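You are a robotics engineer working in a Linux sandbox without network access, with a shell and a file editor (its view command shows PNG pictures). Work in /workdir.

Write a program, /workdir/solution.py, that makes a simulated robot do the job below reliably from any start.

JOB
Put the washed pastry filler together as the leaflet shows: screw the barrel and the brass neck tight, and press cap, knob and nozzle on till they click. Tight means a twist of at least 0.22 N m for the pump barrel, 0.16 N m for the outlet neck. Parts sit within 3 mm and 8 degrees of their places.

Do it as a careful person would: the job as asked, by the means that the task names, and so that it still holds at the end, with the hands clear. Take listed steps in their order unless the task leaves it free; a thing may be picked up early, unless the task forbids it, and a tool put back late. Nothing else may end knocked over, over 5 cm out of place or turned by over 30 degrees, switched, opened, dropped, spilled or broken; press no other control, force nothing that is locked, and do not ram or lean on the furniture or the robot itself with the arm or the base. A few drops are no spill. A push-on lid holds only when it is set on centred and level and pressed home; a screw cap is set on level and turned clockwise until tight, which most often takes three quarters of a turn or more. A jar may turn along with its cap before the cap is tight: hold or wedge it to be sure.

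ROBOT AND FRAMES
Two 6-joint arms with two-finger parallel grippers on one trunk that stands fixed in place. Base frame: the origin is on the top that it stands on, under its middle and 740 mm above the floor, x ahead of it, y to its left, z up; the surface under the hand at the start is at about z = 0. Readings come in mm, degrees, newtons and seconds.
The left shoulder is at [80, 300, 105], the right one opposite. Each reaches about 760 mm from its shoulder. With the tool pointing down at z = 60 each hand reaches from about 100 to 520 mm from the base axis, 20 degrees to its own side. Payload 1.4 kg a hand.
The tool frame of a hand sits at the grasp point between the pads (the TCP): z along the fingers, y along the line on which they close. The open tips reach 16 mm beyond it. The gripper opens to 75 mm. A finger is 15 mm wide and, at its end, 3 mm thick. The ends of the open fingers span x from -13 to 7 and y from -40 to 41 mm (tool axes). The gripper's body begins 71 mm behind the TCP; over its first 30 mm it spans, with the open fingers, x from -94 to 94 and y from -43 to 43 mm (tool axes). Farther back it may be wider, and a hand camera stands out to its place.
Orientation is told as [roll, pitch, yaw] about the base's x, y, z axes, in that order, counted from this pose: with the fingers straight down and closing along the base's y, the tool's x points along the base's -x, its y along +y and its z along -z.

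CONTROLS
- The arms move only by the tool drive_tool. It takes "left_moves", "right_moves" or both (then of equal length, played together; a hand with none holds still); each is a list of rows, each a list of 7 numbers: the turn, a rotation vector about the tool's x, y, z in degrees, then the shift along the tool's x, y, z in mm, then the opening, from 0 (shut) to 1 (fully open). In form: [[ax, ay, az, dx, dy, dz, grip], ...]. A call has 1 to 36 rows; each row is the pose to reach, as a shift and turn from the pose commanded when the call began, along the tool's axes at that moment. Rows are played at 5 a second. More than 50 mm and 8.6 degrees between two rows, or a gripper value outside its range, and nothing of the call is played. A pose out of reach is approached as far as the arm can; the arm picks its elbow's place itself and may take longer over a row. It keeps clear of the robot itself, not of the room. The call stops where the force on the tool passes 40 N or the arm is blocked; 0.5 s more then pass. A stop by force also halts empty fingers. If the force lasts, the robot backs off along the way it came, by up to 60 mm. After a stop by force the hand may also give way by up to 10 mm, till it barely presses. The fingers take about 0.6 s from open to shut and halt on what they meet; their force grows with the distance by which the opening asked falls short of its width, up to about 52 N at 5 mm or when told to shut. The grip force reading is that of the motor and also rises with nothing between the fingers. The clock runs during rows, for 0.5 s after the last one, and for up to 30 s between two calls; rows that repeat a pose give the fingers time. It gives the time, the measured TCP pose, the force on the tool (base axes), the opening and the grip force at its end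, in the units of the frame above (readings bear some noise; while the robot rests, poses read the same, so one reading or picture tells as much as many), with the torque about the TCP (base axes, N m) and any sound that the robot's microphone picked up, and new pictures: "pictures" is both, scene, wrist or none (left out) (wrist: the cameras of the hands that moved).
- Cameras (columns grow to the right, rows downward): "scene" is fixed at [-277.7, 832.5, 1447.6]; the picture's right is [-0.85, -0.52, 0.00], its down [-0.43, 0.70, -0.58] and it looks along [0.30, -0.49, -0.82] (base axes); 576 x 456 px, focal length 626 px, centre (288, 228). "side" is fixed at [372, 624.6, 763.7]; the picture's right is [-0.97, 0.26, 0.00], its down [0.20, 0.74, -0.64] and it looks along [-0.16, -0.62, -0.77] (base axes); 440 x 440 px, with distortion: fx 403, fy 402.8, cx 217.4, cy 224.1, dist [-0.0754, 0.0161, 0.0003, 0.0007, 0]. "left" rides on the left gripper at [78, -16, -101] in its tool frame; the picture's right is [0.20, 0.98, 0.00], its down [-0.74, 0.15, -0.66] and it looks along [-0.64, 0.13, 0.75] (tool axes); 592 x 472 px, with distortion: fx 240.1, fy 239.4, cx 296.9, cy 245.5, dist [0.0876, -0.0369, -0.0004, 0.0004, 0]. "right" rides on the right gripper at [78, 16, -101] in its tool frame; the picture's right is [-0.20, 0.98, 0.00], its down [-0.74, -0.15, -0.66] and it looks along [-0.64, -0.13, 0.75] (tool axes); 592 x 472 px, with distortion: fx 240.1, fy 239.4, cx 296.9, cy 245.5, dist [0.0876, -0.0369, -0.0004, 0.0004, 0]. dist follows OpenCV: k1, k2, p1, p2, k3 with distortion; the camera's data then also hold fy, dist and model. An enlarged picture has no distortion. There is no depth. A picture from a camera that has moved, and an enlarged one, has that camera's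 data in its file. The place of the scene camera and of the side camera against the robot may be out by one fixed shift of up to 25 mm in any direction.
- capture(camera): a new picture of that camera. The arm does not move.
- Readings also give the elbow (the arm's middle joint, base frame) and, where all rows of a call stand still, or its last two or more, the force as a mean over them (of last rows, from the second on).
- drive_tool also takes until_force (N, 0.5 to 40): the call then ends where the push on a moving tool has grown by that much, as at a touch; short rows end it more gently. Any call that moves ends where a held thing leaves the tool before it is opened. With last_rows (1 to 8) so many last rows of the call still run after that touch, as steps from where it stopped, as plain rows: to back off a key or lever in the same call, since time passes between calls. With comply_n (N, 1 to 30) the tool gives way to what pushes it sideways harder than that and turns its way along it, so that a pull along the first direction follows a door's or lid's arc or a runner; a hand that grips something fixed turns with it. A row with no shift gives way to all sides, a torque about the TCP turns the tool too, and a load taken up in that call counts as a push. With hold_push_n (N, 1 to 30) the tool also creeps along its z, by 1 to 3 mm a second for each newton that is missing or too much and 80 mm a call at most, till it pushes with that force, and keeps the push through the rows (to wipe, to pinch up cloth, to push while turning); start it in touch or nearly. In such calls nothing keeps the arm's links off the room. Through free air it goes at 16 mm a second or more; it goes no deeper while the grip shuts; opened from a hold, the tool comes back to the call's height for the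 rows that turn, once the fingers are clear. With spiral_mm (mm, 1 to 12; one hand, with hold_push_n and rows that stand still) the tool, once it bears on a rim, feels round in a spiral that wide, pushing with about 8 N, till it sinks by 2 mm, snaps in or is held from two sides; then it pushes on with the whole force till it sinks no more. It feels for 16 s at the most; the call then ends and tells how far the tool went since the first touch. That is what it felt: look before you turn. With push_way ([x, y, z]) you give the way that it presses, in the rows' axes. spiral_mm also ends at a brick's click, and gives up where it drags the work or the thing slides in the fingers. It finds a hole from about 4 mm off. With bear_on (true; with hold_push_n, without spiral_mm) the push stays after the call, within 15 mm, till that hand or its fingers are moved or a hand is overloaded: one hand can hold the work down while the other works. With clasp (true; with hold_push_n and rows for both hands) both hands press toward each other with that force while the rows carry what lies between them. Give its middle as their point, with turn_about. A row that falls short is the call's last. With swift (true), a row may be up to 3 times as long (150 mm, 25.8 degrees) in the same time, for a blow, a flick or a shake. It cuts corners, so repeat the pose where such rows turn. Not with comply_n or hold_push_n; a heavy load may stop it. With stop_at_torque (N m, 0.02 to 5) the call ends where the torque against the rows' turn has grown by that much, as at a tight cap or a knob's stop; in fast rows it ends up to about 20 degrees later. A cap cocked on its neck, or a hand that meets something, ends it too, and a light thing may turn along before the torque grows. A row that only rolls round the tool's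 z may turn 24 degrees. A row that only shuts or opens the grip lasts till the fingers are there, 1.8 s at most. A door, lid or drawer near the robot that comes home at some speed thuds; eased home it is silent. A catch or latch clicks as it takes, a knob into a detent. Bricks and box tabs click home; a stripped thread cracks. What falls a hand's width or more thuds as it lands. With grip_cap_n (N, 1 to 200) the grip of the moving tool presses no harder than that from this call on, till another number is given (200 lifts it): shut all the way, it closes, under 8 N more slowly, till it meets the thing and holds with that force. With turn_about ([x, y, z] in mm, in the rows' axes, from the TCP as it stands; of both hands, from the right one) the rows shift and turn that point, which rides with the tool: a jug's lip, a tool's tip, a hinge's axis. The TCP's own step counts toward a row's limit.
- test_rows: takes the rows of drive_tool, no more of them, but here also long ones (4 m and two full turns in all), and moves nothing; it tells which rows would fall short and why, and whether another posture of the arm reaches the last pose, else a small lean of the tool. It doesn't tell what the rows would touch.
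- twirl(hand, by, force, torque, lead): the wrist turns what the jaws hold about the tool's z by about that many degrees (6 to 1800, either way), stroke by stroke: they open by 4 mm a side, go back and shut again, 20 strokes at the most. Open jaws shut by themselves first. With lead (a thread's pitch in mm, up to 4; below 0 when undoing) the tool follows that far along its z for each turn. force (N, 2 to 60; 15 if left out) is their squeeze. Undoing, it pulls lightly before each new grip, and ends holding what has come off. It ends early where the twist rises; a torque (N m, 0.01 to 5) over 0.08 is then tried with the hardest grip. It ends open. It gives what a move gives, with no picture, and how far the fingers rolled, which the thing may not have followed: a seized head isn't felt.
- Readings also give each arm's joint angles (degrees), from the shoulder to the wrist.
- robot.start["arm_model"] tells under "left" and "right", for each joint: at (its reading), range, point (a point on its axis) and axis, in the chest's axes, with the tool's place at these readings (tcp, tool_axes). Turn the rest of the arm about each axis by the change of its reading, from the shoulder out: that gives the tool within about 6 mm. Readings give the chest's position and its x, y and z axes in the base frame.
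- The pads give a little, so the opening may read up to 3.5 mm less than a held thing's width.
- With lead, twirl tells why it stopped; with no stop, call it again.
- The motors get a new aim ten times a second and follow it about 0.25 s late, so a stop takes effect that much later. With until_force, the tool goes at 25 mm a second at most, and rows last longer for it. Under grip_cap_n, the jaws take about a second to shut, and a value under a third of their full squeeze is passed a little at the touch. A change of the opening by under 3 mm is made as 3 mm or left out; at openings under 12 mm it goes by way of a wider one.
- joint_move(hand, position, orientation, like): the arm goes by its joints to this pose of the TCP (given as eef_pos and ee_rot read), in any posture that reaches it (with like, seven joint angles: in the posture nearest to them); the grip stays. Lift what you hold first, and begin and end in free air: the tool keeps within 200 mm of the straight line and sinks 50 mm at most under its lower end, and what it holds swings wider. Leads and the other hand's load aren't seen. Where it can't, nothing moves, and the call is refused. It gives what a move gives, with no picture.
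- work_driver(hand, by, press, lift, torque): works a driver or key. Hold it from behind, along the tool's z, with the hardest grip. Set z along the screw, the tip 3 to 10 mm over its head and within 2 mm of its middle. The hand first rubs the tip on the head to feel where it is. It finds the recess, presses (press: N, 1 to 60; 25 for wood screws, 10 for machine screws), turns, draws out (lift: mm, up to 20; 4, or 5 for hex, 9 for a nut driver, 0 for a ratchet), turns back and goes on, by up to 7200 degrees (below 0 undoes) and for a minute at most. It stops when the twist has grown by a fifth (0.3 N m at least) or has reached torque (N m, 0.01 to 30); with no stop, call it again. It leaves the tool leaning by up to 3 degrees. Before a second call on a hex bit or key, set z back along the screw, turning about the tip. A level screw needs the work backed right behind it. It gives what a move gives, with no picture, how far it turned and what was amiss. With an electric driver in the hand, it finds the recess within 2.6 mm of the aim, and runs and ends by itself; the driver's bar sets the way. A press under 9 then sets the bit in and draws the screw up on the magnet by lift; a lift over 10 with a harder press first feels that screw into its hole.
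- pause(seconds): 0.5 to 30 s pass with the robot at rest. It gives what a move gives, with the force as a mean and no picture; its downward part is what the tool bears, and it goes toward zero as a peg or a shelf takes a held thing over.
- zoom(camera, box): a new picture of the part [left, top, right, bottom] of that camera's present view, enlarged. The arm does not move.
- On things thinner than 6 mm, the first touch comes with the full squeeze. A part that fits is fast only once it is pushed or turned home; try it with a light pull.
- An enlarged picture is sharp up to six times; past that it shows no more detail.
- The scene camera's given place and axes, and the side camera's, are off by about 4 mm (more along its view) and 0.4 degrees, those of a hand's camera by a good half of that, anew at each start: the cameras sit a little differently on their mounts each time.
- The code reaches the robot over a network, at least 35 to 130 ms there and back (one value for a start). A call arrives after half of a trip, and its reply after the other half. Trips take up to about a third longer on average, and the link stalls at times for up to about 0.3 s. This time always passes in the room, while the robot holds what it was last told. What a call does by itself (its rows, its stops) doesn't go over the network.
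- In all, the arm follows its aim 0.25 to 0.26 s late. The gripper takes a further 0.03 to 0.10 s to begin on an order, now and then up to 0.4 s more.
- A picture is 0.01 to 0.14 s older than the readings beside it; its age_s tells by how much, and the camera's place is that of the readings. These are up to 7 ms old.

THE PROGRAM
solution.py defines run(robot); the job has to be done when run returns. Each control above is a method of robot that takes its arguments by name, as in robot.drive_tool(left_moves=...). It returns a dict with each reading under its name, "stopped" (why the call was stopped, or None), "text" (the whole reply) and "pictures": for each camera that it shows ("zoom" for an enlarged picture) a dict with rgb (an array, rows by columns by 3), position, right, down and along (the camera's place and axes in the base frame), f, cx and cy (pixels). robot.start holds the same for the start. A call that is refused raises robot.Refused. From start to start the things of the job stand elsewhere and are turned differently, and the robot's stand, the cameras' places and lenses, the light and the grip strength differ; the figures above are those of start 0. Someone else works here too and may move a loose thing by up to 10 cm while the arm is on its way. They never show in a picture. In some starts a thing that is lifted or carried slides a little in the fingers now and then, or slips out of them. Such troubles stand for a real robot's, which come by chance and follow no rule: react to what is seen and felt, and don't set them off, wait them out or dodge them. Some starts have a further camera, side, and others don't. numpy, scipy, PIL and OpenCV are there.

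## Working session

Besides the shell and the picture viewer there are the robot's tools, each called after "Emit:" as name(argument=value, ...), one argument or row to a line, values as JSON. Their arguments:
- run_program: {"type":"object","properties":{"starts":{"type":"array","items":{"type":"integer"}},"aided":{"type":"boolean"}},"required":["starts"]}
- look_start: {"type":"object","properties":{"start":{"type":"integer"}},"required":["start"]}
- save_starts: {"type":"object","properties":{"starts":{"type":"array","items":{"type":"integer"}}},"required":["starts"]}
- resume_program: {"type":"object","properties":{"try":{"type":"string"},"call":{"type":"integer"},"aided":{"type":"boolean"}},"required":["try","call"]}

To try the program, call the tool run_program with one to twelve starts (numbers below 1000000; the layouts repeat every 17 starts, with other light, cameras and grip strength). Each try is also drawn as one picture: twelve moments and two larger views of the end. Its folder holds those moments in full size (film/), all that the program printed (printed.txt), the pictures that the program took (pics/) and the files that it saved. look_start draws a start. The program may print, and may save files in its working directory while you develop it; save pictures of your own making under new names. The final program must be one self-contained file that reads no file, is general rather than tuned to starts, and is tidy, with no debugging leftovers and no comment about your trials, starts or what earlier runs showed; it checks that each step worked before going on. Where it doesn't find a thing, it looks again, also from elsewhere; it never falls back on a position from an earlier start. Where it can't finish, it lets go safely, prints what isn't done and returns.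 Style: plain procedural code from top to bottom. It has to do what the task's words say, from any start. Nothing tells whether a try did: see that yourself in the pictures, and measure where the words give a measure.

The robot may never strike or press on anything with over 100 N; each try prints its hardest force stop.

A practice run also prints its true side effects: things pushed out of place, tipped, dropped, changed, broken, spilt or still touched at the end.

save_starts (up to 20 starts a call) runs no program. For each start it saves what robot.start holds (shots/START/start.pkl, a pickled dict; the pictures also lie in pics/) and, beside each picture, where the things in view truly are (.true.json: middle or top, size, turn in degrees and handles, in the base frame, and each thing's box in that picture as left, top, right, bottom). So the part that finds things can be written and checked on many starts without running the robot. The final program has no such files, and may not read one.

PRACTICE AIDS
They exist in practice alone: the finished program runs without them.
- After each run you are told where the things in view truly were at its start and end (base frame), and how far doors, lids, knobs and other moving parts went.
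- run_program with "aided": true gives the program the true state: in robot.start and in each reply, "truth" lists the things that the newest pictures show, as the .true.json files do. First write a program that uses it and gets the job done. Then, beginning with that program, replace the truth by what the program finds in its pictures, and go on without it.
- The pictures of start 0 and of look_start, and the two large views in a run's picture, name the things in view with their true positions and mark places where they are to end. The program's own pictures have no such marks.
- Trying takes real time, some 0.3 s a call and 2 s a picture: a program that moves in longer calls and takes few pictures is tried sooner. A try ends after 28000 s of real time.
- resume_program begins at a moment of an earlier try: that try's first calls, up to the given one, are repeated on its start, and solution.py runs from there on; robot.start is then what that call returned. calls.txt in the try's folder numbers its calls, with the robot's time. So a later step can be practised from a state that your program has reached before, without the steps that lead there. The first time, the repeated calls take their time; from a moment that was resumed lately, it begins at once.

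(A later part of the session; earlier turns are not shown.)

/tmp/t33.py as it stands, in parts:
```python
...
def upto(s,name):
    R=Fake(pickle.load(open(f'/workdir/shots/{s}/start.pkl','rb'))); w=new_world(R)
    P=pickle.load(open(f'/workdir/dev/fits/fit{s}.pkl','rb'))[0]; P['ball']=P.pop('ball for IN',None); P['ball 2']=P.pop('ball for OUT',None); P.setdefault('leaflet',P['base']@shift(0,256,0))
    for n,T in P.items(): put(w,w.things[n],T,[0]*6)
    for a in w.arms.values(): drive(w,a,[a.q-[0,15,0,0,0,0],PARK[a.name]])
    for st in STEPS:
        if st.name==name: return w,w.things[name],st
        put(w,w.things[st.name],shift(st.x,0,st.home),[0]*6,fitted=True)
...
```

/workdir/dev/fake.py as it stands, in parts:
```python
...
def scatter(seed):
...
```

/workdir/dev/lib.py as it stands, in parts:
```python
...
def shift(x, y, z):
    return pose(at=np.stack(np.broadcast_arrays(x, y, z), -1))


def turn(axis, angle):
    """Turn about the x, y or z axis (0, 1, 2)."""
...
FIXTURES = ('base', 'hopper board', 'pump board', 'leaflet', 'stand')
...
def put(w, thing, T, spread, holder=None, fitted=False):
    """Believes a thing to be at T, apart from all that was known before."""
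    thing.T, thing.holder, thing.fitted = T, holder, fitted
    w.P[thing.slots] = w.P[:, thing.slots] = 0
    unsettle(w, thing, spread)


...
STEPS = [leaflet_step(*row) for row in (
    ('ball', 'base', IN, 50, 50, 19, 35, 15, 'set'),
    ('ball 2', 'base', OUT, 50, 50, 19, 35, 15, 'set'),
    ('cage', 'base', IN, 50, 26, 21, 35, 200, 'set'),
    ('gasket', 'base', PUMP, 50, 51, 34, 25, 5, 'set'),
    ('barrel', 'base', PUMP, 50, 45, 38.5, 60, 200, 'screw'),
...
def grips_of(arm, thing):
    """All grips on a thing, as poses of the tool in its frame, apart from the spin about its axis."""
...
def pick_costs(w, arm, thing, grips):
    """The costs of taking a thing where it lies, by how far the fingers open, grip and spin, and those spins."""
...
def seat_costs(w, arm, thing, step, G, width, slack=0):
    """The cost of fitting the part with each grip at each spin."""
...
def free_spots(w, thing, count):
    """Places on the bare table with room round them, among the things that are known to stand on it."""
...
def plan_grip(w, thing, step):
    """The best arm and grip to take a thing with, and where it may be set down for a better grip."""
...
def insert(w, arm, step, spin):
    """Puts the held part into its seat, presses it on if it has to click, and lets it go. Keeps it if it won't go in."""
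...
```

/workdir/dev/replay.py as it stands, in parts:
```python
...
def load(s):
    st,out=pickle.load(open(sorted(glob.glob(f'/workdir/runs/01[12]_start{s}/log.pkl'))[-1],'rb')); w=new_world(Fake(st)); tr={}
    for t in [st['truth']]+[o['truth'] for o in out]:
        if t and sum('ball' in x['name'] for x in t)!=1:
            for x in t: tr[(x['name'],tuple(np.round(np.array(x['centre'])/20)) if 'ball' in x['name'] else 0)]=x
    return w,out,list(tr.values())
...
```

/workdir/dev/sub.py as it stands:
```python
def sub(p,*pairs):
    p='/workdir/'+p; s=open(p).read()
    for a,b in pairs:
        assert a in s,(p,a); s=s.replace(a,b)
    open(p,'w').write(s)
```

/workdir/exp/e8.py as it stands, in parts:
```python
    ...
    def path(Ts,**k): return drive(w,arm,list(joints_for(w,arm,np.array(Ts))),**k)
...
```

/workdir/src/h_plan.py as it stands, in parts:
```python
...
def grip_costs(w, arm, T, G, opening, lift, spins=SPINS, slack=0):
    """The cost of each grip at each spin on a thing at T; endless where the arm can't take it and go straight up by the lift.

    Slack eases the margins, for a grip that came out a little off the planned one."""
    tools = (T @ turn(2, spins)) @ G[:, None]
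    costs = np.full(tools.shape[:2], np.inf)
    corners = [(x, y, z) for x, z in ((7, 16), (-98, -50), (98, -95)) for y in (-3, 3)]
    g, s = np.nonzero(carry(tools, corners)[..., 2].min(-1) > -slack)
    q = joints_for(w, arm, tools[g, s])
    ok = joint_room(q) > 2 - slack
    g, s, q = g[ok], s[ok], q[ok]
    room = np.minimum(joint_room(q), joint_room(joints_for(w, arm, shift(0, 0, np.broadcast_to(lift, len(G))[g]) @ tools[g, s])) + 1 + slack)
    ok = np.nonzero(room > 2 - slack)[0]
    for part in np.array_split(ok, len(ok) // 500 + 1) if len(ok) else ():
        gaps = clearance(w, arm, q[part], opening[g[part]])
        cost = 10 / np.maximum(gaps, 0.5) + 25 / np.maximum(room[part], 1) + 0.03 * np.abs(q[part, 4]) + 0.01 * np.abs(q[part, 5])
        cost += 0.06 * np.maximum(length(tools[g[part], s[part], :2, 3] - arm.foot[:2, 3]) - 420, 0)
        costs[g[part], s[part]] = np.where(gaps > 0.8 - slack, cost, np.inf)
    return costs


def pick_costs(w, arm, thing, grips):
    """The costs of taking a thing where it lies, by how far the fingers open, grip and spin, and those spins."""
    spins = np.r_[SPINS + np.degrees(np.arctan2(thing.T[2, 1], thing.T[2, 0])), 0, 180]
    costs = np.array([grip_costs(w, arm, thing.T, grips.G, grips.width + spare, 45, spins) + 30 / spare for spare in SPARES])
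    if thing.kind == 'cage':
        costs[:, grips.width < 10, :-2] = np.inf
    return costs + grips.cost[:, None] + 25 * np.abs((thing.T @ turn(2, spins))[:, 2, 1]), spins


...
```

```bash
cd /workdir; cat src/i_handle.py src/j_fit.py
```

```text
# ---------------------------------------------------------------- taking and setting down

def seen(w, pic, thing, **options):
    found = follow(w, pic, thing, least=0.27, **options)
    log('  see', thing.name, found and (found.match, found.share, found.surprise, found.step), len(pic.marks), true_error(w, thing))  #DEV
    snap(w, pic, thing.name)  #DEV
    return bool(found and found.good)


def close_looks(w, point, distance, half, slants):
    """Pictures of a place from several sides."""
    arm, pics = nearest_arm(w, point), []
    take_turn(w, arm)
    for slant in slants:
        if go_and_see(w, arm, point, distance, slant=slant, avoid=[pic.pose[:3, 3] - point for pic in pics]):
            pics.append(look(w, arm, point, half))
    return pics


def inspect(w, thing):
    """Finds out exactly how a loose thing lies; looks farther and farther round if it is gone. Says whether it was found."""
    point = None if thing.T is None else middle_of(w, thing)
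    for radius in (0, 150, 600):
        if radius == 150 and point is not None:
            find(w, thing, close_looks(w, point, 300, 190, (10, 30, 30)), point, radius, 0.3)
        elif radius:
            find(w, thing, sweep(w, table_spots(w), 3, 8), w.base.T[:2, 3], radius, 0.3)
        if thing.T is not None:
            point = middle_of(w, thing)
            pics = close_looks(w, point, 170 + thing.body.size, 70 + thing.body.size, (15, 45))
            known = [thing.T]
            if pics and find(w, thing, pics, point, 30):
                known = [thing.T] + [upside_down(thing.body, thing.T)] * (thing.kind in ('knob', 'cap', 'collar', 'neck')) + known
            score = best_of(w, thing, known, pics, [3, 3, 3, 7, 7, 15], 0.35)
            if score and thing.kind == 'barrel': log('ribs', ribs(w, pics, thing))  #DEV
            if score and thing.kind == 'barrel' and ribs(w, pics, thing) < 0:
                thing.T = upside_down(thing.body, thing.T)
                put(w, thing, thing.T, [1.2, 1.2, 1.2, 3, 3, 6])
            log('inspect', thing.name, radius, score, true_error(w, thing))  #DEV
            for i, pic in enumerate(pics): snap(w, pic, thing.name + '_i%d' % i)  #DEV
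            if score:
                return True
    return False


def set_fingers(w, arm, gap, squeeze=200):
    return drive(w, arm, [], grip=gap, rest=3, grip_cap_n=squeeze)


def pick(w, thing, plan, squeeze):
    """Takes a thing and lifts it. Says whether it is in the hand."""
    arm = plan.arm
    take_turn(w, arm)
    set_fingers(w, arm, plan.opening)
    if not travel(w, arm, joints_for(w, arm, shift(0, 0, 45) @ thing.T @ plan.G)):
        return False
    for heights in ((45, 20), (0,)):
        there = seen(w, look(w, arm, middle_of(w, thing), thing.body.size + 30), thing)
        if not (there and all(reach(w, arm, shift(0, 0, height) @ thing.T @ plan.G, 0.9 + height / 30, until_force=22) for height in heights)):
            slide(w, arm, shift(0, 0, 45) @ thing.T @ plan.G)
            return False
    G = inverse(thing.T) @ tool_pose(w, arm)
    log('  close', thing.name, unscrew(inverse(plan.G) @ G))  #DEV
    set_fingers(w, arm, 0, squeeze)
    log('  gap', arm.gap, plan.width)  #DEV
    if holds(arm, plan.width):
        off = unscrew(inverse(plan.G) @ G)
        put(w, thing, inverse(plan.G @ screw(off * [1, 0, 1, 0, 1, 0])), [2, 0.5, 2, 2, 5, 2], holder=arm)
        arm.load, arm.width = thing, plan.width
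    else:
        set_fingers(w, arm, plan.opening)
    slide(w, arm, shift(0, 0, 45) @ tool_pose(w, arm))
    shake(w, arm)
    if arm.load:
        look_in_hand(w, arm, middle_of(w, thing))
    return bool(arm.load)


def shake(w, arm, degrees=0.25):
    """Allows for the arm's bending under a load that has changed."""
    w.P[arm.slots[LOCAL], arm.slots[LOCAL]] += degrees ** 2


def loosen(w, arm, degrees):
    """Forgets the play of the joints, and takes it to be at least so wide."""
    slots = arm.slots[PLAY]
    w.x[slots] = w.P[slots] = w.P[:, slots] = 0
    w.P[slots, slots] = np.maximum(SPREAD[PLAY], degrees) ** 2


def look_in_hand(w, arm, target):
    """Looks how the part sits in the fingers, and where the hand is."""
    thing = arm.load
    pic = look(w, arm, target, thing.body.size + 40)
    for spread in ([0.5, 0.1, 0.5, 0.3, 1.5, 0.3], [4, 1, 4, 3, 15, 3]):
        unsettle(w, thing, spread)
        if seen(w, pic, thing):
            break


def let_go(w, arm, spare, lift):
    """Opens the fingers and draws the hand up."""
    put(w, arm.load, place_of(w, arm.load), [1.5, 1.5, 2, 4, 4, 4])
    arm.load = None
    set_fingers(w, arm, arm.width + spare)
    shake(w, arm)
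    slide(w, arm, shift(0, 0, lift) @ tool_pose(w, arm))


def set_down(w, arm, rests):
    """Stands or lays the held part where it can be taken again with a better grip."""
    thing, G = arm.load, inverse(arm.load.T)
    costs = [rest_costs(w, arm, rest, G[None], np.array([arm.width]), 2.5)[:, 0] + rest.value for rest in rests]
    for i in np.argsort([cost.min() for cost in costs])[:4]:
        slant, spin = np.unravel_index(costs[i].argmin(), costs[i].shape)
        T = shift(0, 0, abs(SLANTS[slant]) / 6) @ rests[i].T @ turn(2, rests[i].spins[spin])
        log('  set down', T[:3, 3], SLANTS[slant], costs[i].min())  #DEV
        if np.isfinite(costs[i].min()) and travel(w, arm, joints_for(w, arm, shift(0, 0, 45) @ T @ G @ turn(1, SLANTS[slant]))):
            look_in_hand(w, arm, middle_of(w, thing))
            lower(w, arm, T @ inverse(thing.T) @ turn(1, SLANTS[slant]))
            return True
    return False


def lower(w, arm, goal):
    """Takes the tool straight over or under the goal, until the held part rests on the ground, and lets go."""
    points = carry(goal @ arm.load.T, arm.load.body.skin)
    tips = carry(goal, [(x, y * arm.gap / 2, 16) for x in (-4.4, 7) for y in (-1, 1)])
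    depth = min(points[:, 2].min(), tips[:, 2].min() - 1) - ground_at(w, points.mean(0))
    reach(w, arm, shift(0, 0, 8 - depth) @ goal, until_force=22)
    slide(w, arm, shift(0, 0, -1 - depth) @ goal, step=3, until_force=15)
    let_go(w, arm, 14, 45)


def put_back(w, arm, T):
    """Lays the held part on a free spot, tilted as it lay at T."""
    thing = arm.load
    rests = [Bag(T=at_rest(w, thing.body, turn(2, yaw) @ pose(T[:3, :3]), spot), spins=np.zeros(1), value=0)
             for spot in free_spots(w, thing, 8) for yaw in range(0, 360, 30)]
    slide(w, arm, shift(0, 0, 20) @ tool_pose(w, arm))
    if not set_down(w, arm, rests):
        goal = T @ inverse(thing.T)
        lower(w, arm, goal if travel(w, arm, joints_for(w, arm, shift(0, 0, 45) @ goal)) else tool_pose(w, arm))


# ---------------------------------------------------------------- fitting

# Degrees by which the joints yield to each N m.
GIVE = np.array([0.18, 0.14, 0.17, 1.4, 1.5, 6.0])
# The twist in N m that counts as tight: the 0.22 that is asked, and room for the joints' friction in the reading.
FIRM_TWIST = 0.6


def push(w, arm, tool, force):
    """Lets the pads, held up at a pose of the tool, push straight down with a force."""
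    q = joints_for(w, arm, tool)
    frames = chain(q + joint_errors(w, arm, q))
    at, down = carry(frames[-1], 6 * UP), -force * foot_pose(w, arm)[2, :3]
    torques = [sign * np.cross(at - frame[:3, 3], down) @ frame[:3, axis] / 1000 for frame, (axis, sign) in zip(frames, JOINT_AXES)]
    give = (GIVE + np.maximum(w.x[arm.slots][SAG], 0)) * torques
    return drive(w, arm, [np.clip(goal + give, LOW, HIGH) for goal in in_reach([q])], rest=2)


def press(w, arm, tool):
    """Pushes the gripped part down harder and harder until it clicks, and eases off. Says whether it clicked."""
    clicks = w.clicks
    for force in (10, 18, 25, 32, 38):
        stopped = push(w, arm, tool, force)['stopped']
        log('  press', force, arm.force, miss(w, arm, tool))  #DEV
        if w.clicks > clicks or stopped or arm.force[2] > 30:
            break
    push(w, arm, tool, 0)
    return w.clicks > clicks


def bring(w, arm, step):
    """Carries the held part over its seat. Returns the spin at which it is to go in, or None."""
    thing = arm.load
    costs = seat_costs(w, arm, thing, step, inverse(thing.T)[None], np.array([arm.width]), 2.5)[0]
    for i in np.argsort(costs)[:4]:
        if np.isfinite(costs[i]) and travel(w, arm, joints_for(w, arm, holding(w, arm, step, SPINS[i], step.entry + HOVER))):
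            return SPINS[i]
    return None


def holding(w, arm, step, spin, height):
    """The pose of the tool that puts the held part in line with its seat, with its lower end at this height."""
    return seat_pose(w, step, height) @ turn(2, spin) @ inverse(arm.load.T)


def line_up(w, arm, step, spin, heights):
    """Brings the held part just over its seat by sight."""
    for height in heights:
        reach(w, arm, holding(w, arm, step, spin, step.entry + height), 1.5, until_force=22)
        look_in_hand(w, arm, seat_pose(w, step, step.entry)[:3, 3])
        log('  over seat', unscrew(inverse(seat_pose(w, step, step.entry + height) @ turn(2, spin)) @ place_of(w, arm.load)))  #DEV
    reach(w, arm, holding(w, arm, step, spin, step.entry + 2), 0.7)


def guide(w, arm, tool, offsets, **options):
    """Leads the tool through these offsets from a pose."""
    drive(w, arm, in_reach(joints_for(w, arm, pose(at=offsets) @ tool)), **options)


def past_rim(w, arm, step):
    """Looks whether the held part has passed the rim of its seat, allowing for the arm's bending."""
    loosen(w, arm, 0.45)
    look_in_hand(w, arm, seat_pose(w, step, step.entry)[:3, 3])
    depth = step.entry - place_of(w, arm.load)[2, 3]
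    log('  depth', depth, arm.force, w.x[arm.slots][PLAY])  #DEV
    loosen(w, arm, 0)
    return depth > 2.7


def feel_in(w, arm, step, spin):
    """Lowers the held part past the rim of its seat; if it catches, pushes it, then circles on the rim. Says whether it went in."""
    rim, down = holding(w, arm, step, spin, step.entry), np.outer(np.linspace(0, -7, 5), UP)
    guide(w, arm, rim, down)
    if past_rim(w, arm, step):
        return True
    push(w, arm, shift(0, 0, -3) @ rim, 9)
    if past_rim(w, arm, step):
        return True
    circles = [(r * np.cos(1.05 * i), r * np.sin(1.05 * i), -2.3) for i, r in enumerate(np.r_[0, np.linspace(1, 4, 20), 2, 0])]
    guide(w, arm, rim, np.r_[circles, down[2:]])
    return past_rim(w, arm, step)


def insert(w, arm, step, spin):
    """Puts the held part into its seat, presses it on if it has to click, and lets it go. Keeps it if it won't go in."""
    thing, clicks = arm.load, w.clicks
    for heights in ((HOVER, 4), (4,), (HOVER, 4), (4,)):
        line_up(w, arm, step, spin, heights)
        checkpoint(w, step, 'held %d' % spin)  #DEV
        if step.release >= step.entry or feel_in(w, arm, step, spin):
            tool = holding(w, arm, step, spin, step.release)
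            guide(w, arm, tool, np.outer(np.r_[np.arange(0, step.entry - 8 - step.release, 4)[:0:-1], 0], UP), until_force=16)
            log('  down', place_of(w, thing)[2, 3], arm.force)  #DEV
            if step.finish == 'press' and w.clicks == clicks:
                press(w, arm, tool)
            let_go(w, arm, 10, max(25, thing.body.high[2] + 18 - inverse(thing.T)[2, 3]))
            height = step.release if step.finish == 'screw' else step.home
            put(w, thing, inverse(w.base.T) @ seat_pose(w, step, height) @ turn(2, spin), [0.5, 0.5, 2, 1, 1, 5], fitted=True)
            thing.fast = step.finish == 'set' or w.clicks > clicks and step.finish == 'press'
            return


def plan_stroke(w, thing, T):
    """The arm and the grip with which a part at T is best turned, and the length of a stroke."""
    kept, thing.T, best = thing.T, None, (np.inf, None)
    for arm in w.arms.values():
        grips = grips_of(arm, thing)
        ok = grips.final & (np.abs(grips.lean) < 40)
        G, width = grips.G[ok], grips.width[ok]
        turning = grip_costs(w, arm, T, G, width + 12, 0)
        costs = grip_costs(w, arm, T, G, width + 12, 40) + (grips.cost + 0.2 * np.abs(grips.lean))[ok, None]
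        for count in range(1, 11):
            worst = np.max([np.roll(turning, k, -1) for k in range(count + 1)], 0) + costs + 70 / count
            g, s = np.unravel_index(worst.argmin(), worst.shape)
            best = min(best, (worst[g, s], Bag(arm=arm, G=turn(2, SPINS[s]) @ G[g], width=width[g], stroke=15 * count)), key=lambda pair: pair[0])
    thing.T = kept
    return best[1]


def tighten(w, plan, seat):
    """Turns the part between the open fingers clockwise, stroke by stroke. Says whether it came to bear a firm twist."""
    arm, snug, tight = plan.arm, False, False

    def postures(angles, height):
        return in_reach(joints_for(w, arm, shift(0, 0, height) @ seat @ turn(2, -angles) @ plan.G))

    for _ in range(2200 // plan.stroke):
        set_fingers(w, arm, 0)
        if not holds(arm, plan.width):
            break
        angles = np.arange(5, min(plan.stroke, 45) + 1, 5) if snug else np.arange(7.5, plan.stroke + 1, 7.5)
        if snug:
            tight, snug = any(drive(w, arm, [q])[arm.name + '_ft_torque'][2] > FIRM_TWIST for q in postures(angles, -1.5)), False
        else:
            snug = bool(drive(w, arm, postures(angles, -1.5), stop_at_torque=0.1)['stopped'])
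        log('  turn', snug, tight, arm.gap, arm.force, np.array(DEV.last[arm.name + '_ft_torque']), arm.aim - arm.q)  #DEV
        set_fingers(w, arm, plan.width + 12)
        done = angles[np.argmin([length(q - arm.q) for q in postures(angles, 0)] or 0)]
        drive(w, arm, postures(np.r_[np.arange(done, 0, -7.5), 0], 0))
        settle(arm)
        if tight:
            break
    return tight


def make_fast(w, thing, step):
    """Grips a part that stands in its seat from above, and screws or presses it home."""
    plan = plan_stroke(w, thing, seat_pose(w, step, step.home))
    if not plan:
        return
    arm = plan.arm
    log('stroke', arm.name, angle_between(-plan.G[:3, 2], UP), plan.stroke, plan.G[:3, 3])  #DEV
    take_turn(w, arm)
    set_fingers(w, arm, plan.width + 12)
    if not travel(w, arm, joints_for(w, arm, seat_pose(w, step, step.home + 40) @ plan.G)):
        return
    for heights in ((40, 20), (0,)):
        seen(w, look(w, arm, middle_of(w, thing), 70), thing)
        there = all(reach(w, arm, seat_pose(w, step, step.home + height) @ plan.G, 0.9 + height / 20, until_force=22) for height in heights)
    checkpoint(w, step, 'fast')  #DEV
    seat = seat_pose(w, step, step.home)
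    if there and step.finish == 'screw':
        thing.fast = tighten(w, plan, seat)
    elif there:
        set_fingers(w, arm, 0, step.squeeze)
        thing.fast = press(w, arm, seat @ plan.G) or thing.fast
    set_fingers(w, arm, plan.width + 12)
    slide(w, arm, shift(0, 0, 40) @ seat @ plan.G)
    put(w, thing, inverse(w.base.T) @ seat, [0.5, 0.5, 2.5, 1, 1, 5], fitted=True)


def seated_height(w, thing, step):
    """Looks how high the lower end of a part stands in its seat; endless if it isn't seen there."""
    point, deep = middle_of(w, thing), step.home + thing.body.high[2] < 50
    for slant in (0, 5, 10) if deep else (40, 25, 55):
        for pic in close_looks(w, point, 170, 70, [slant]):
            if thing.kind == 'ball':  #DEV
                seen(w, pic, thing)  #DEV
                if thing.name == 'ball':  #DEV
                    snap(w, close_looks(w, seat_pose(w, STEPS[1], 27)[:3, 3], 170, 70, [slant])[0], 'empty')  #DEV
                return step.home  #DEV
            if seen(w, pic, thing):
                log('  true', place_of(w, thing)[2, 3], TRUE.get(thing.kind), TRUE.get(thing.kind, {}).get('foot_top_z'))  #DEV
                return place_of(w, thing)[2, 3]
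    return np.inf


# ---------------------------------------------------------------- the job

def fetch(w, thing, step):
    """Takes a loose part and fits it, or sets it down where it can be taken with a better grip."""
    plan, lay = plan_grip(w, thing, step), thing.T
    if plan and pick(w, thing, plan, step.squeeze):
        arm = plan.arm
        spin = bring(w, arm, step) if plan.direct else None
        if spin is not None:
            insert(w, arm, step, spin)
        if arm.load and (spin is not None or not set_down(w, arm, plan.rests)):
            put_back(w, arm, lay)


def do_step(w, step):
    """Fits one part and checks it, and tries again where something goes amiss. Says whether it is home."""
    thing = w.things[step.name]
    for _ in range(10):
        checkpoint(w, step)  #DEV
        try:
            if thing.fitted:
                make_fast(w, thing, step)
            elif inspect(w, thing):
                fetch(w, thing, step)
            else:
                return False
        except Slipped:
            print(f'The {thing.kind} slipped out of the fingers; looking for it.')
            log('SLIPPED')  #DEV
        if thing.fitted:
            height = seated_height(w, thing, step)
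            if thing.fast and height < step.home + 2.5:
                return True
            if height > step.entry - 1:
                log('LOOSE', height)  #DEV
                put(w, thing, place_of(w, thing), [0] * 6)
    return False


def stand_clear(w):
    """Lets go of what is still held and parks both arms."""
    for arm in w.arms.values():
        if arm.load:
            lower(w, arm, tool_pose(w, arm))
    for arm in w.arms.values():
        take_turn(w, arm)


def run(robot):
    robot = Spy(robot)  #DEV
    w, todo = new_world(robot), list(STEPS)
    try:
        if find_fixtures(w):
            survey(w)
            for t in w.things.values(): log(t.name, round(getattr(t, 'score', 0), 2), true_error(w, t))  #DEV
            while todo and do_step(w, todo[0]):
                log('DONE', todo[0].name)  #DEV
                todo.pop(0)
    except robot.Refused as refusal:
        print('A move was refused:', refusal)
    stand_clear(w)
    log('END', len(todo))  #DEV
    print('Not fitted: ' + ', '.join(step.name for step in todo) if todo else 'The pastry filler is assembled.')
```

```bash
cd /workdir; cat dev/hooks.py dev/fake.py build.py dev/res.sh exp/r.py exp/none.py; cat /tmp/t33.py /tmp/t34.py; nproc; free -m
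```

```text
import pickle, time, os, sys
np.set_printoptions(precision=2,suppress=True,linewidth=200)
cv2.setNumThreads(1)
def short(n): return n if 'board' in n else n.split()[-1]
def truth_poses(truth):
    """name -> candidate poses from a truth list"""
    out={}; nb=0
    for t in truth:
        n=short(t['name']); c=np.array(t['centre'],float)
        if n=='ball': n=('ball','ball 2')[nb]; nb+=1
        if n in ('base','hopper board','pump board','leaflet'): out[n]=[shift(c[0],c[1],0)@turn(2,t['yaw'])]; continue
        b=SHAPES[n.rstrip(' 2')]
        if t['tilt']<3 or t['tilt']>177 or 'ball' in n: out[n]=[pose(at=c)@turn(2,t['yaw'])@turn(0,0 if 'ball' in n else t['tilt'])@pose(at=-b.middle)]
        else: out[n]=[pose(at=c)@turn(2,a)@turn(1,t['tilt'])@turn(2,s)@pose(at=-b.middle) for a in range(0,360,20) for s in ((0,60,120) if n=='cage' else (0,))]
    return out
def overlay(w,pic,k=1,fingers=True):
    im=cv2.resize((255*pic.rgb**.8).astype(np.uint8),None,fx=k,fy=k,interpolation=cv2.INTER_CUBIC); items=blockers_of(w,pic,None); n=10 if pic.q is pic.arm.q else 5
    for i,(b,T) in enumerate(items):
        if i>=n or (i%5<2 and fingers):
            e=visible_edges(pic,b,T,items[:i]+items[i+1:])
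            for (u,v),c in zip(e.pixels*k,e.contour): im[int(v),int(u):int(u)+2]=(0,255,0) if c else (255,0,255)
    return im
T00=time.time(); TRUE={}; DEV=Bag(n=0,pics=[],w=None)
def fmt(x):
    if isinstance(x,(float,np.floating)): return '%.2f'%x
    if isinstance(x,np.ndarray): return '['+' '.join('%.1f'%v if np.abs(x).max()>.95 else '%.2f'%v for v in x.ravel())+']'
    if isinstance(x,(tuple,list)): return '('+' '.join(map(fmt,x))+')'
    if isinstance(x,dict) and 'centre' in x: return '%s yaw %d tilt %d'%(np.array(x['centre']).astype(int),x['yaw'],x['tilt'])
    return str(x)
def log(*a):
    with open('log.txt','a') as f: print('[%d|%.0f]'%(DEV.n,time.time()-T00),*map(fmt,a),file=f)
def note_truth(tr):
    if not tr: return
    balls=[t for t in tr if 'ball' in t['name']]
    for t in tr:
        if 'ball' not in t['name']: TRUE[short(t['name'])]=t
    if len(balls)==2: TRUE['ball'],TRUE['ball 2']=balls
    DEV.balls=balls
class Spy:
    def __init__(s,r): s.r=r; s.start=r.start; s.Refused=r.Refused; note_truth(r.start.get('truth'))
    def __getattr__(s,k):
        def f(**a):
            r=getattr(s.r,k)(**a); DEV.n+=1; note_truth(r.get('truth')); DEV.last=r
            if 'left_joint angles' in r: open('q.txt','a').write('%d %s %s\n'%(DEV.n,k,' '.join(str(v) for h in HANDS for v in r[h+'_joint angles']+r[h+'_force'])))
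            if r.get('stopped'): log('STOP',k,r['stopped'][:110])
            if r.get('heard'): log('HEARD',r['heard'])
            return r
        return f
def true_error(w,t):
    c=[TRUE[k] for k in TRUE if k.rstrip(' 2')==t.kind]+(getattr(DEV,'balls',[]) if t.kind=='ball' else [])
    if not c or t.T is None: return None
    c=min(c,key=lambda x:length(middle_of(w,t)-x['centre'])); B=truth_poses([TRUE['base']])['base'][0]
    e=carry(inverse(w.base.T),middle_of(w,t))-carry(inverse(B),c['centre'])
    return '%s tilt %.0f/%d'%(np.round(e,1),angle_between(place_of(w,t)[:3,2],UP),c['tilt'])
def dump(w):
    pics=[Bag(**{k:v for k,v in vars(p).items() if k not in('lab','tints','rgb','arm','chroma')},arm=p.arm.name,cast=np.median((np.log(p.rgb+.02)[...,::2]-np.log(p.rgb+.02)[...,1:2]-p.chroma)[::20,::20].reshape(-1,2),0),png=cv2.imencode('.png',(p.rgb*255).round().astype(np.uint8))[1]) for p in w.pics]
    things={n:t.T for n,t in w.things.items()}; arms={n:Bag(**vars(a)) for n,a in w.arms.items()}
    pickle.dump((w.x,w.P,things,arms,pics,dict(TRUE)),open('survey.pkl','wb'))
def snap(w,pic,tag):
    os.makedirs('ov',exist_ok=True); cv2.imwrite('ov/%03d_%s.jpg'%(DEV.n,tag.replace(' ','_')),overlay(w,pic)[...,::-1],[cv2.IMWRITE_JPEG_QUALITY,92])
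def keep_state(w,arm,shot):
    if not isinstance(w.robot,Spy): return
    os.makedirs('st',exist_ok=True)
    things={n:dict(T=t.T,holder=t.holder and t.holder.name,fitted=t.fitted) for n,t in w.things.items()}
    arms={n:Bag(**dict(vars(a),load=a.load and a.load.name)) for n,a in w.arms.items()}
    pickle.dump((w.x,w.P,things,arms,arm.name,dict(shot,rgb=cv2.imencode('.png',shot['rgb'])[1]),dict(TRUE)),open('st/%03d.pkl'%DEV.n,'wb'))
def pack(w):
    things={n:dict(T=t.T,holder=t.holder and t.holder.name,fitted=t.fitted,fast=t.fast) for n,t in w.things.items()}
    arms={n:Bag(**dict(vars(a),load=a.load and a.load.name)) for n,a in w.arms.items()}
    return (w.x,w.P,things,arms,dict(TRUE))
def checkpoint(w,step,tag=''):
    os.makedirs('cp',exist_ok=True); pickle.dump(pack(w),open('cp/%04d.pkl'%DEV.n,'wb')); log('== CP',DEV.n,step.name,tag)
def restore(robot,path):
    x,P,things,arms,TR=pickle.load(open(path,'rb'))[:5]; TRUE.update(TR if isinstance(TR,dict) else {})
    w=Bag(clicks=0,robot=robot and Spy(robot),arms=arms,things={},x=x,P=P); DEV.n=int(os.path.basename(path)[:-4])
    for i,name in enumerate(NAMES):
        kind=name.rstrip(' 2'); v=things[name]
        w.things[name]=Bag(name=name,kind=kind,body=SHAPES[kind],colour=LOOKS[kind][0],slots=np.arange(6)+72+6*i,T=v['T'],holder=arms.get(v['holder']),fitted=v['fitted'],fast=v.get('fast',False),tried=[])
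    for a in arms.values(): a.load=w.things.get(a.load); a.lead=getattr(a,'lead',a.aim-a.q)
    w.base=w.things['base']; return w
"""Kinematic dry run of the whole job on the saved layouts: catches crashes and missing plans."""
import sys; sys.path.insert(0,'/workdir/dev')
from lib import *
import lib
class Fake:
    Refused=type('R',(Exception,),{})
    def __init__(s,start):
        s.start=start; s.T={}; s.gap={h:75. for h in HANDS}; s.width=0; s.t=0; s.twist=0; s.n=0
        for h in HANDS: s.T[h]=pose(Rotation.from_euler('xyz',start[h+'_ee_rot'],degrees=True).as_matrix()@FLANGE[:3,:3],start[h+'_eef_pos'])
    def drive_tool(s,left_moves=None,right_moves=None,**k):
        h='left' if left_moves else 'right'; rows=np.array(left_moves or right_moves,float); assert np.isfinite(rows).all() and 0<len(rows)<=36
        P=[np.eye(4)]+[screw(np.roll(r[:6],3)) for r in rows]
        for a,b in zip(P,P[1:]):
            m=unscrew(inverse(a)@b); assert length(m[:3])<=50 and length(m[3:])<=8.6,m
        s.T[h]=s.T[h]@P[-1]; s.gap[h]=rows[-1,6]*75 or s.width; s.t+=len(rows)*.2+.5; s.n+=1
        r={'stopped':None,'text':''}
        if 'stop_at_torque' in k:
            s.twist+=len(rows)*7.5
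            if s.twist>1080: r['stopped']='torque'; s.twist=0
        for g in HANDS:
            r.update({g+'_eef_pos':s.T[g][:3,3],g+'_ee_rot':Rotation.from_matrix(s.T[g][:3,:3]@FLANGE[:3,:3].T).as_euler('xyz',degrees=True),g+'_finger_gap':s.gap[g],g+'_force':[0,0,0],g+'_ft_torque':[0,0,1]})
        DEV.last=r; return r
def scatter(seed):
    rng=np.random.default_rng(seed)
    def change(w,st):
        t=w.things[st.name]
        if t.T is None: return
        c=middle_of(w,t); kept=t.T; t.T=None
        for _ in range(300):
            tilt=rng.choice([x for x in LOOKS[t.kind][1] if x not in (25,155,148,52,18)]) if t.kind not in ('hopper',) else 0
            a=rng.uniform(0,6.3); xy=c[:2]+rng.uniform(30,100)*np.array([np.cos(a),np.sin(a)])
            T=at_rest(w,t.body,turn(2,rng.uniform(0,360))@turn(1,tilt)@turn(2,rng.uniform(0,360)),xy); pts=carry(T,t.body.cloud)
            if xy[0]>40 and len({ground_at(w,p) for p in pts[::5]})==1 and ground_at(w,xy)<13 and all(distance_to(o.body,carry(inverse(place_of(w,o)),pts[pts[:,2]>pts[:,2].min()+1.5])).min()>1 for o in w.things.values() if o.T is not None): kept=T; break
        t.T=kept
    return change
def dry(s,verbose=False,change=None):
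    R=Fake(pickle.load(open(f'/workdir/shots/{s}/start.pkl','rb'))); w=new_world(R); notes=[]
    def lg(*a):
        if verbose or a[0] in ('no route',) : print(*map(fmt,a))
        if a[0]=='plan': notes.append('%s%d(%.0f)'%(a[2][0],a[4],a[8]+a[12]))
        if a[0]=='stroke': notes.append('S%s%d/%d'%(a[1][0],round(a[2]),a[3]))
    lib.log=lg; lib.checkpoint=lib.snap=lambda *a:None; lib.true_error=lambda *a:None
    lib.look=lambda w,arm,t,h:Bag(pose=camera_pose(w,arm),marks=[]); lib.seen=lambda *a,**k:True
    lib.inspect=lambda w,t:len(close_looks(w,middle_of(w,t),170+t.body.size,70,(15,45)))>0
    if not hasattr(lib,'pick0'): lib.pick0,lib.press0,lib.plan_stroke0=lib.pick,lib.press,lib.plan_stroke
    def pk(w,t,plan,sq): R.width=plan.width; return lib.pick0(w,t,plan,sq)
    def pr(w,arm,tool): lib.press0(w,arm,tool); w.clicks+=1; return True
    def ps(*a):
        p=lib.plan_stroke0(*a); R.width=p and p.width; return p
    lib.pick,lib.press,lib.plan_stroke=pk,pr,ps
    if not os.path.exists(f'/workdir/dev/fits/fit{s}.pkl'): return
    P=pickle.load(open(f'/workdir/dev/fits/fit{s}.pkl','rb'))[0]; P['ball']=P.pop('ball for IN',None); P['ball 2']=P.pop('ball for OUT',None); P.setdefault('leaflet',P['base']@shift(0,256,0))
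    for n,T in P.items(): put(w,w.things[n],T,[0]*6)
    for a in w.arms.values(): drive(w,a,[a.q-[0,15,0,0,0,0],PARK[a.name]])
    t0=time.time()
    for st in STEPS:
        t=w.things[st.name]; notes.append('| '+st.name[:4])
        if change: change(w,st)
        if t.T is None or not do_step(w,st):
            notes.append('MISSING' if t.T is None else 'FAILED!!!'); put(w,t,shift(st.x,0,st.home),[0]*6,fitted=True)
    stand_clear(w); print(s,'sim %.0f s, %d calls, cpu %.0f'%(R.t,R.n,time.time()-t0),*notes,flush=True)
if __name__=='__main__':
    for s in sys.argv[1:]:
        if s!='v': dry(int(s)%100,'v' in sys.argv,scatter(int(s)) if int(s)>=100 else None)
#!/usr/bin/env python3
"""build.py [final] [main file]: joins src/*.py into solution.py (lines marked #DEV are dropped in the final one)"""
import sys,glob,re
final='final' in sys.argv
mains=[a for a in sys.argv[1:] if a.endswith('.py')]
txt=''.join(open(f).read() for f in sorted(glob.glob('/workdir/src/[a-z]_*.py')))
if final:
    txt=''.join(l for l in txt.splitlines(True) if '#DEV' not in l).rstrip()+'\n'
else:
    txt+='\n'+open('/workdir/dev/hooks.py').read()
    open('/workdir/dev/lib.py','w').write(txt)
    for m in mains: txt+='\n'+open(m).read()
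if final or mains: open('/workdir/solution.py','w').write(txt)
compile(txt,'s','exec'); print(len(txt.splitlines()),'lines')
#!/bin/bash
# res.sh RUN CALL FIRST LAST [main]
cd /workdir; (echo "RUN,CALL,FIRST,LAST='$1',$2,$3,$4"; cat ${5:-exp/r.py}) > /tmp/main.py; python3 build.py /tmp/main.py
def run(robot):
    w=restore(robot,'/workdir/runs/%s/cp/%04d.pkl'%(RUN,CALL))
    for step in STEPS[FIRST:LAST]:
        if not do_step(w,step): print('failed',step.name); break
    checkpoint(w,step,'end')

import sys; sys.path.insert(0,'/workdir/dev')
from fake import *
import lib
def upto(s,name):
    R=Fake(pickle.load(open(f'/workdir/shots/{s}/start.pkl','rb'))); w=new_world(R)
    P=pickle.load(open(f'/workdir/dev/fits/fit{s}.pkl','rb'))[0]; P['ball']=P.pop('ball for IN',None); P['ball 2']=P.pop('ball for OUT',None); P.setdefault('leaflet',P['base']@shift(0,256,0))
    for n,T in P.items(): put(w,w.things[n],T,[0]*6)
    for a in w.arms.values(): drive(w,a,[a.q-[0,15,0,0,0,0],PARK[a.name]])
    for st in STEPS:
        if st.name==name: return w,w.things[name],st
        put(w,w.things[st.name],shift(st.x,0,st.home),[0]*6,fitted=True)
if __name__=='__main__':
    lib.log=lambda *a:print(*map(fmt,a))
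    w,t,st=upto(11,'cage'); p=plan_grip(w,t,st); kept=t.T; t.T=None
    print(p.G.round(2))
    g=grips_of(p.arm,t); i=np.argmin([np.abs(G[2]-p.G[2]).sum()+abs(wd-p.width) for G,wd in zip(g.G,g.width)]); print(g.lean[i],g.G[i].round(1))
    for r in p.rests:
        c=rest_costs(w,p.arm,r,p.G[None],np.array([p.width])).min(); c0=r.costs[0,:,i].min()
        if np.isfinite(c) or np.isfinite(c0): print(r.T[:3,3],r.T[:3,2],c,c0,r.value)
    w,t,st=upto(13,'neck')
    for a in w.arms.values():
        g=grips_of(a,t); c,sp=pick_costs(w,a,t,g); c=c.min((0,2)); print(a.name,[(int(l),int(wd),round(x)) for l,wd,x in zip(g.lean,g.width,c) if np.isfinite(x)])
import sys; sys.path.insert(0,'/tmp')
from t33 import *
lib.log=lambda *a:print(*map(fmt,a))
def best(w,t):
    out=[]
    for a in w.arms.values():
        g=grips_of(a,t); spins=np.arange(0,360,5)
        for G,wd,l in zip(g.G,g.width,g.lean):
            q=joints_for(w,a,t.T@turn(2,spins)@G); ok=joint_room(q)>2
            if ok.any():
                c=clearance(w,a,q[ok],np.full(ok.sum(),wd+7)); i=c.argmax(); out.append((round(c[i],1),a.name,int(l),int(wd),G[:3,3].round(1).tolist(),int(spins[ok][i])))
    for o in sorted(out)[::-1][:5]: print(o)
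w,t,st=upto(8,'nozzle'); best(w,t); print(np.degrees(np.arctan2(t.T[2,1],t.T[2,0])))
w,_,_=upto(8,'ball'); best(w,w.things['nozzle'])
w,t,st=upto(0,'gasket'); rng=scatter(100)
w,t,st=upto(0,'ball')
for s in STEPS[:4]:
    rng(w,s)
    if s.name!='gasket': put(w,w.things[s.name],shift(s.x,0,s.home),[0]*6,fitted=True)
t=w.things['gasket']; print(t.T[:3,3]); best(w,t)
2
               total        used        free      shared  buff/cache   available
Mem:            3984         360        3328          13         519        3624
Swap:              0           0           0
```

```bash
cd /workdir; cat > /tmp/e.py <<'E'
import sys; sys.path.insert(0,'/workdir/dev')
from sub import sub
sub('src/h_plan.py',
("cost = 10 / np.maximum(gaps, 0.5) + 25 / np.maximum(room[part], 1) + 0.03","cost = np.interp(gaps, (-2, 0.8, 2, 5, 20), (130, 12, 5, 2, 0.4)) + 25 / np.maximum(room[part], 0.5) + 0.03"),
("grips.width + spare, 45, spins) + 30 / spare","grips.width + spare, 45, spins, 1.5) + 30 / spare"))
E
python3 /tmp/e.py; python3 build.py; export OMP_NUM_THREADS=1 OPENBLAS_NUM_THREADS=1; (time timeout 500 python3 dev/fake.py 8 100) 2>&1 | cut -c1-700 & (timeout 500 python3 dev/fake.py v 105 > /tmp/105.txt; grep -v "reach\|turn\|over seat\|depth" /tmp/105.txt | cut -c1-200 | head -40); wait
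```

```text
1780 lines
plan ball left lean 0 G [-1.0 0.0 19.0] first 22.37 last 5.27 onward 5.27 0
  close ball [-0.1 -0.1 1.1 0.1 -0.0 0.0]
  gap 16 16
  down 49.27 [0.00 0.00 0.00]
plan ball 2 left lean 0 G [-1.0 0.0 19.0] first 22.10 last 5.47 onward 5.47 0
  close ball 2 [-0.1 -0.2 1.3 0.0 -0.0 -0.0]
  gap 16 16
  down 49.27 [0.00 0.00 0.00]
plan cage left lean 90 G [11.0 0.0 10.0] first 10.81 last inf onward 71.63 48
  close cage [0.2 -0.2 1.3 0.0 0.0 0.1]
  gap 24.00 24.00
  set down [190.0 197.0 12.0] 0 71.67
plan cage left lean 44 G [6.9 0.0 17.6] first 22.19 last inf onward 48.59 48
  close cage [0.78 0.01 0.58 -0.01 0.03 -0.07]
  gap 24.00 24.00
  set down [130.0 80.0 2.0] -12 48.45
plan cage left lean 0 G [-1.0 0.0 45.0] first 14.96 last 3.65 onward 3.65 0
  close cage [-0.3 -0.5 1.3 0.0 -0.0 -0.0]
  gap 4.00 4.00
  down 24.55 [0.00 0.00 0.00]
  true 21.00 None None
plan gasket left lean 0 G [-1.0 0.0 18.0] first 20.04 last 5.31 onward 5.31 0
  close gasket [-0.0 -0.2 1.5 0.0 0.0 0.1]
  gap 39 39
  down 50.57 [0.00 0.00 0.00]
  true 34.00 None None
plan barrel right lean 51 G [1.7 0.0 52.7] first 9.45 last 23.29 onward 23.29 0
  close barrel [0.29 -0.25 0.23 0.04 0.01 0.04]
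  gap 40 40
  set down [140.9 115.9 20.0] 0 2.76
plan barrel right lean 58 G [5.4 0.0 54.6] first 9.16 last 25.03 onward 25.03 0
  close barrel [0.7 0.3 1.1 -0.0 0.0 0.0]
  gap 40 40
  set down [140.8 115.9 20.0] 0 2.44
plan barrel right lean 51 G [4.8 0.0 55.2] first 15.13 last 23.06 onward 23.06 0
  close barrel [0.79 0.26 0.86 -0.04 0.00 0.05]
  gap 40 40
  set down [140.8 115.9 20.0] 0 2.51
plan barrel right lean 58 G [5.4 0.0 54.6] first 15.16 last 25.03 onward 25.03 0
  close barrel [0.7 0.3 1.1 -0.0 0.0 0.0]
8 sim 755 s, 375 calls, cpu 21 | ball l0(25) | ball l0(31) | cage l0(16) | gask l0(23) | barr r58(23) Sl10/135 | neck r51(33) Sr20/150 | pist r-30(14) | cap r20(23) | knob r-150(67) l58(24) | nozz l-165(inf) l-165(inf) l-165(inf) l-165(inf) l-165(inf) l-165(inf) l-165(inf) l-165(inf) l-165(inf) l-165(inf) FAILED!!! | coll r10(17) | hopp l-30(13) | cove l-10(15)
no route [-60.1 -25.1 95.2 69.7 0.3 -0.5] [68.8 54.3 43.9 71.9 18.4 -114.9]
no route [-60.1 -25.1 95.2 69.7 0.3 -0.5] [68.8 54.3 43.9 71.9 18.4 -114.9]
no route [-60.1 -25.1 95.2 69.7 0.3 -0.5] [68.8 54.3 43.9 71.9 18.4 -114.9]
no route [-60.1 -25.1 95.2 69.7 0.3 -0.5] [68.8 54.3 43.9 71.9 18.4 -114.9]
no route [-60.1 -25.1 95.2 69.7 0.3 -0.5] [68.8 54.3 43.9 71.9 18.4 -114.9]
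no route [-60.1 -25.1 95.2 69.7 0.3 -0.5] [68.8 54.3 43.9 71.9 18.4 -114.9]
no route [-60.1 -25.1 95.2 69.7 0.3 -0.5] [68.8 54.3 43.9 71.9 18.4 -114.9]
no route [-60.1 -25.1 95.2 69.7 0.3 -0.5] [68.8 54.3 43.9 71.9 18.4 -114.9]
no route [-60.1 -25.1 95.2 69.7 0.3 -0.5] [68.8 54.3 43.9 71.9 18.4 -114.9]
no route [-60.1 -25.1 95.2 69.7 0.3 -0.5] [68.8 54.3 43.9 71.9 18.4 -114.9]
0 sim 940 s, 459 calls, cpu 58 | ball l0(28) | ball l0(34) | cage l0(15) | gask r20(85) r20(91) r20(97) r20(103) r20(109) r20(115) r20(121) r20(127) r20(133) r20(139) FAILED!!! | barr r51(22) Sl10/135 | neck r0(12) Sr20/150 | pist r58(55) l-30(14) | cap r-143(62) l44(19) | knob r-20(16) | nozz r-90(56) r-58(25) | coll r-150(103) l90(48) r44(18) | hopp l-30(13) | cove l-10(15)

real	1m19.429s
user	1m19.176s
sys	0m0.106s
```

```bash
cd /workdir; export OMP_NUM_THREADS=1 OPENBLAS_NUM_THREADS=1; cat > /tmp/t35.py <<'E'
import sys; sys.path.insert(0,'/tmp')
from t33 import *
lib.log=lambda *a:print(*map(fmt,a))
def scat(seed,name):
    ch=scatter(seed); w,t,st=upto(seed%100,'ball')
    for s in STEPS:
        ch(w,s)
        if s.name==name: return w,w.things[name],s
        put(w,w.things[s.name],shift(s.x,0,s.home),[0]*6,fitted=True)
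if __name__=='__main__':
  w,t,st=upto(8,'nozzle'); print(t.T.round(2))
  for a in w.arms.values():
    g=grips_of(a,t); c,sp=pick_costs(w,a,t,g); c=c.min((0,2)); print(a.name,[(int(l),int(wd),G[:3,3].round().tolist(),round(x)) for l,wd,x,G in zip(g.lean,g.width,c,g.G) if np.isfinite(x)])
  plan_grip(w,t,st); print(free_spots(w,t,5))
  w,t,st=scat(100,'gasket'); print(t.T[:3,3],[ (n,w.things[n].T[:3,3].round()) for n in FIXTURES])
  w,t,st=scat(105,'barrel'); p=plan_grip(w,t,st); print(w.base.T[:3,3]); t.T=None
  for sl in (0,2.5):
    for off in (0,5,10): print(sl,off,seat_costs(w,p.arm,t,st,turn(2,off)@p.G[None],np.array([40.]),sl).round()[0])
E
python3 /tmp/t35.py
```

```text
[[  -0.19    0.18    0.97  316.46]
 [   0.07    0.98   -0.17 -135.45]
 [  -0.98    0.04   -0.2    15.59]
 [   0.      0.      0.      1.  ]]
left []
right []
plan nozzle left lean -165 G [0.2 0.0 8.8] first inf last inf onward inf 0
[array([190,  20,  10]), array([ 130, -100,   10]), array([130, 100,  10]), array([ 530, -280,   10]), array([450,  20,  10])]
[340.91 167.66   0.  ] [('base', array([345.,  15.,   0.])), ('hopper board', array([343., 301.,   0.])), ('pump board', array([ 340., -255.,    0.])), ('leaflet', array([600.,  15.,   0.])), ('stand', array([0., 0., 0.]))]
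plan barrel right lean 51 G [1.7 0.0 52.7] first 9.45 last 23.29 onward 23.29 0
[345. 215.   0.]
0 0 [inf inf inf inf inf inf inf inf inf inf inf inf inf inf inf inf inf inf inf inf inf inf inf inf]
0 5 [inf inf inf inf inf inf inf inf inf inf inf inf inf inf inf inf inf inf inf inf inf inf inf inf]
0 10 [inf inf inf inf inf inf inf inf inf inf inf inf inf inf inf inf inf inf inf inf inf inf inf 23.]
2.5 0 [inf inf inf inf inf inf inf inf inf inf inf inf inf inf inf inf inf inf inf inf inf inf inf inf]
2.5 5 [inf inf inf inf inf inf inf inf inf inf inf inf inf inf inf inf inf inf inf inf inf inf inf inf]
2.5 10 [ inf  inf  inf  inf  inf  inf  inf 100.  inf  inf  inf  inf  inf  inf  inf  inf  inf  inf  inf  inf  inf  inf  inf  23.]
```

```bash
cd /workdir; ls shots/8 shots/8/pics runs/012_start8 | head -40; python3 - <<'E'
import json
for t in json.load(open('/workdir/shots/8/pics/000_scene.true.json')).get('things',[]) if isinstance(json.load(open('/workdir/shots/8/pics/000_scene.true.json')),dict) else json.load(open('/workdir/shots/8/pics/000_scene.true.json')):
    print({k:v for k,v in t.items() if k in('name','centre','yaw','tilt','size')})
E
```

```text
runs/012_start8:
calls.txt
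film
film.png
log.pkl
pics
printed.txt
solution.py

shots/8:
pics
start.pkl

shots/8/pics:
000_left.json
000_left.png
000_left.true.json
000_right.json
000_right.png
000_right.true.json
000_scene.json
000_scene.png
000_scene.true.json
000_side.json
000_side.png
000_side.true.json
{'name': 'valve ball', 'centre': [243.0, 219.0, 27.0], 'size': [16.0, 16.0, 16.0], 'yaw': -98.0, 'tilt': 0}
{'name': 'valve ball', 'centre': [250.0, 269.0, 27.0], 'size': [16.0, 16.0, 16.0], 'yaw': -98.0, 'tilt': 0}
{'name': 'valve cage', 'centre': [159.0, 245.0, 23.0], 'size': [24.0, 24.0, 46.0], 'yaw': 59.0, 'tilt': 0}
{'name': 'hopper', 'centre': [437.0, 306.0, 56.0], 'size': [76.0, 76.0, 88.0], 'yaw': -114.0, 'tilt': 0}
{'name': 'hopper cover', 'centre': [331.0, 323.0, 27.0], 'size': [80.0, 80.0, 30.0], 'yaw': -98.0, 'tilt': 0}
{'name': 'gasket', 'centre': [304.0, 221.0, 23.0], 'size': [39.0, 39.0, 5.0], 'yaw': -98.0, 'tilt': 0}
{'name': 'piston', 'centre': [381.0, -308.0, 70.0], 'size': [29.0, 29.0, 115.0], 'yaw': -46.0, 'tilt': 0}
{'name': 'drip collar', 'centre': [220.0, -363.0, 15.0], 'size': [54.0, 54.0, 13.0], 'yaw': 140.0, 'tilt': 20}
{'name': 'pump barrel', 'centre': [435.0, -158.0, 31.0], 'size': [40.0, 40.0, 75.0], 'yaw': -135.0, 'tilt': 90}
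{'name': 'barrel cap', 'centre': [255.0, -250.0, 20.0], 'size': [49.0, 49.0, 16.0], 'yaw': 90.0, 'tilt': 0}
{'name': 'plunger knob', 'centre': [160.0, -187.0, 13.0], 'size': [32.0, 32.0, 25.0], 'yaw': 14.0, 'tilt': 180}
{'name': 'outlet neck', 'centre': [302.0, -182.0, 28.0], 'size': [32.0, 32.0, 45.0], 'yaw': 8.0, 'tilt': 90}
{'name': 'nozzle', 'centre': [343.0, -140.0, 10.0], 'size': [23.0, 23.0, 55.0], 'yaw': -23.0, 'tilt': 102}
{'name': 'hopper board', 'centre': [337.0, 277.0, 12.0], 'size': [200.0, 250.0, 23.0], 'yaw': -98.0, 'tilt': 0}
{'name': 'pump board', 'centre': [340.0, -255.0, 11.0], 'size': [210.0, 240.0, 21.0], 'yaw': -90.0, 'tilt': 0}
{'name': 'pastry filler base', 'centre': [345.0, 15.0, 25.0], 'size': [244.0, 120.0, 50.0], 'yaw': -90.0, 'tilt': 0}
```

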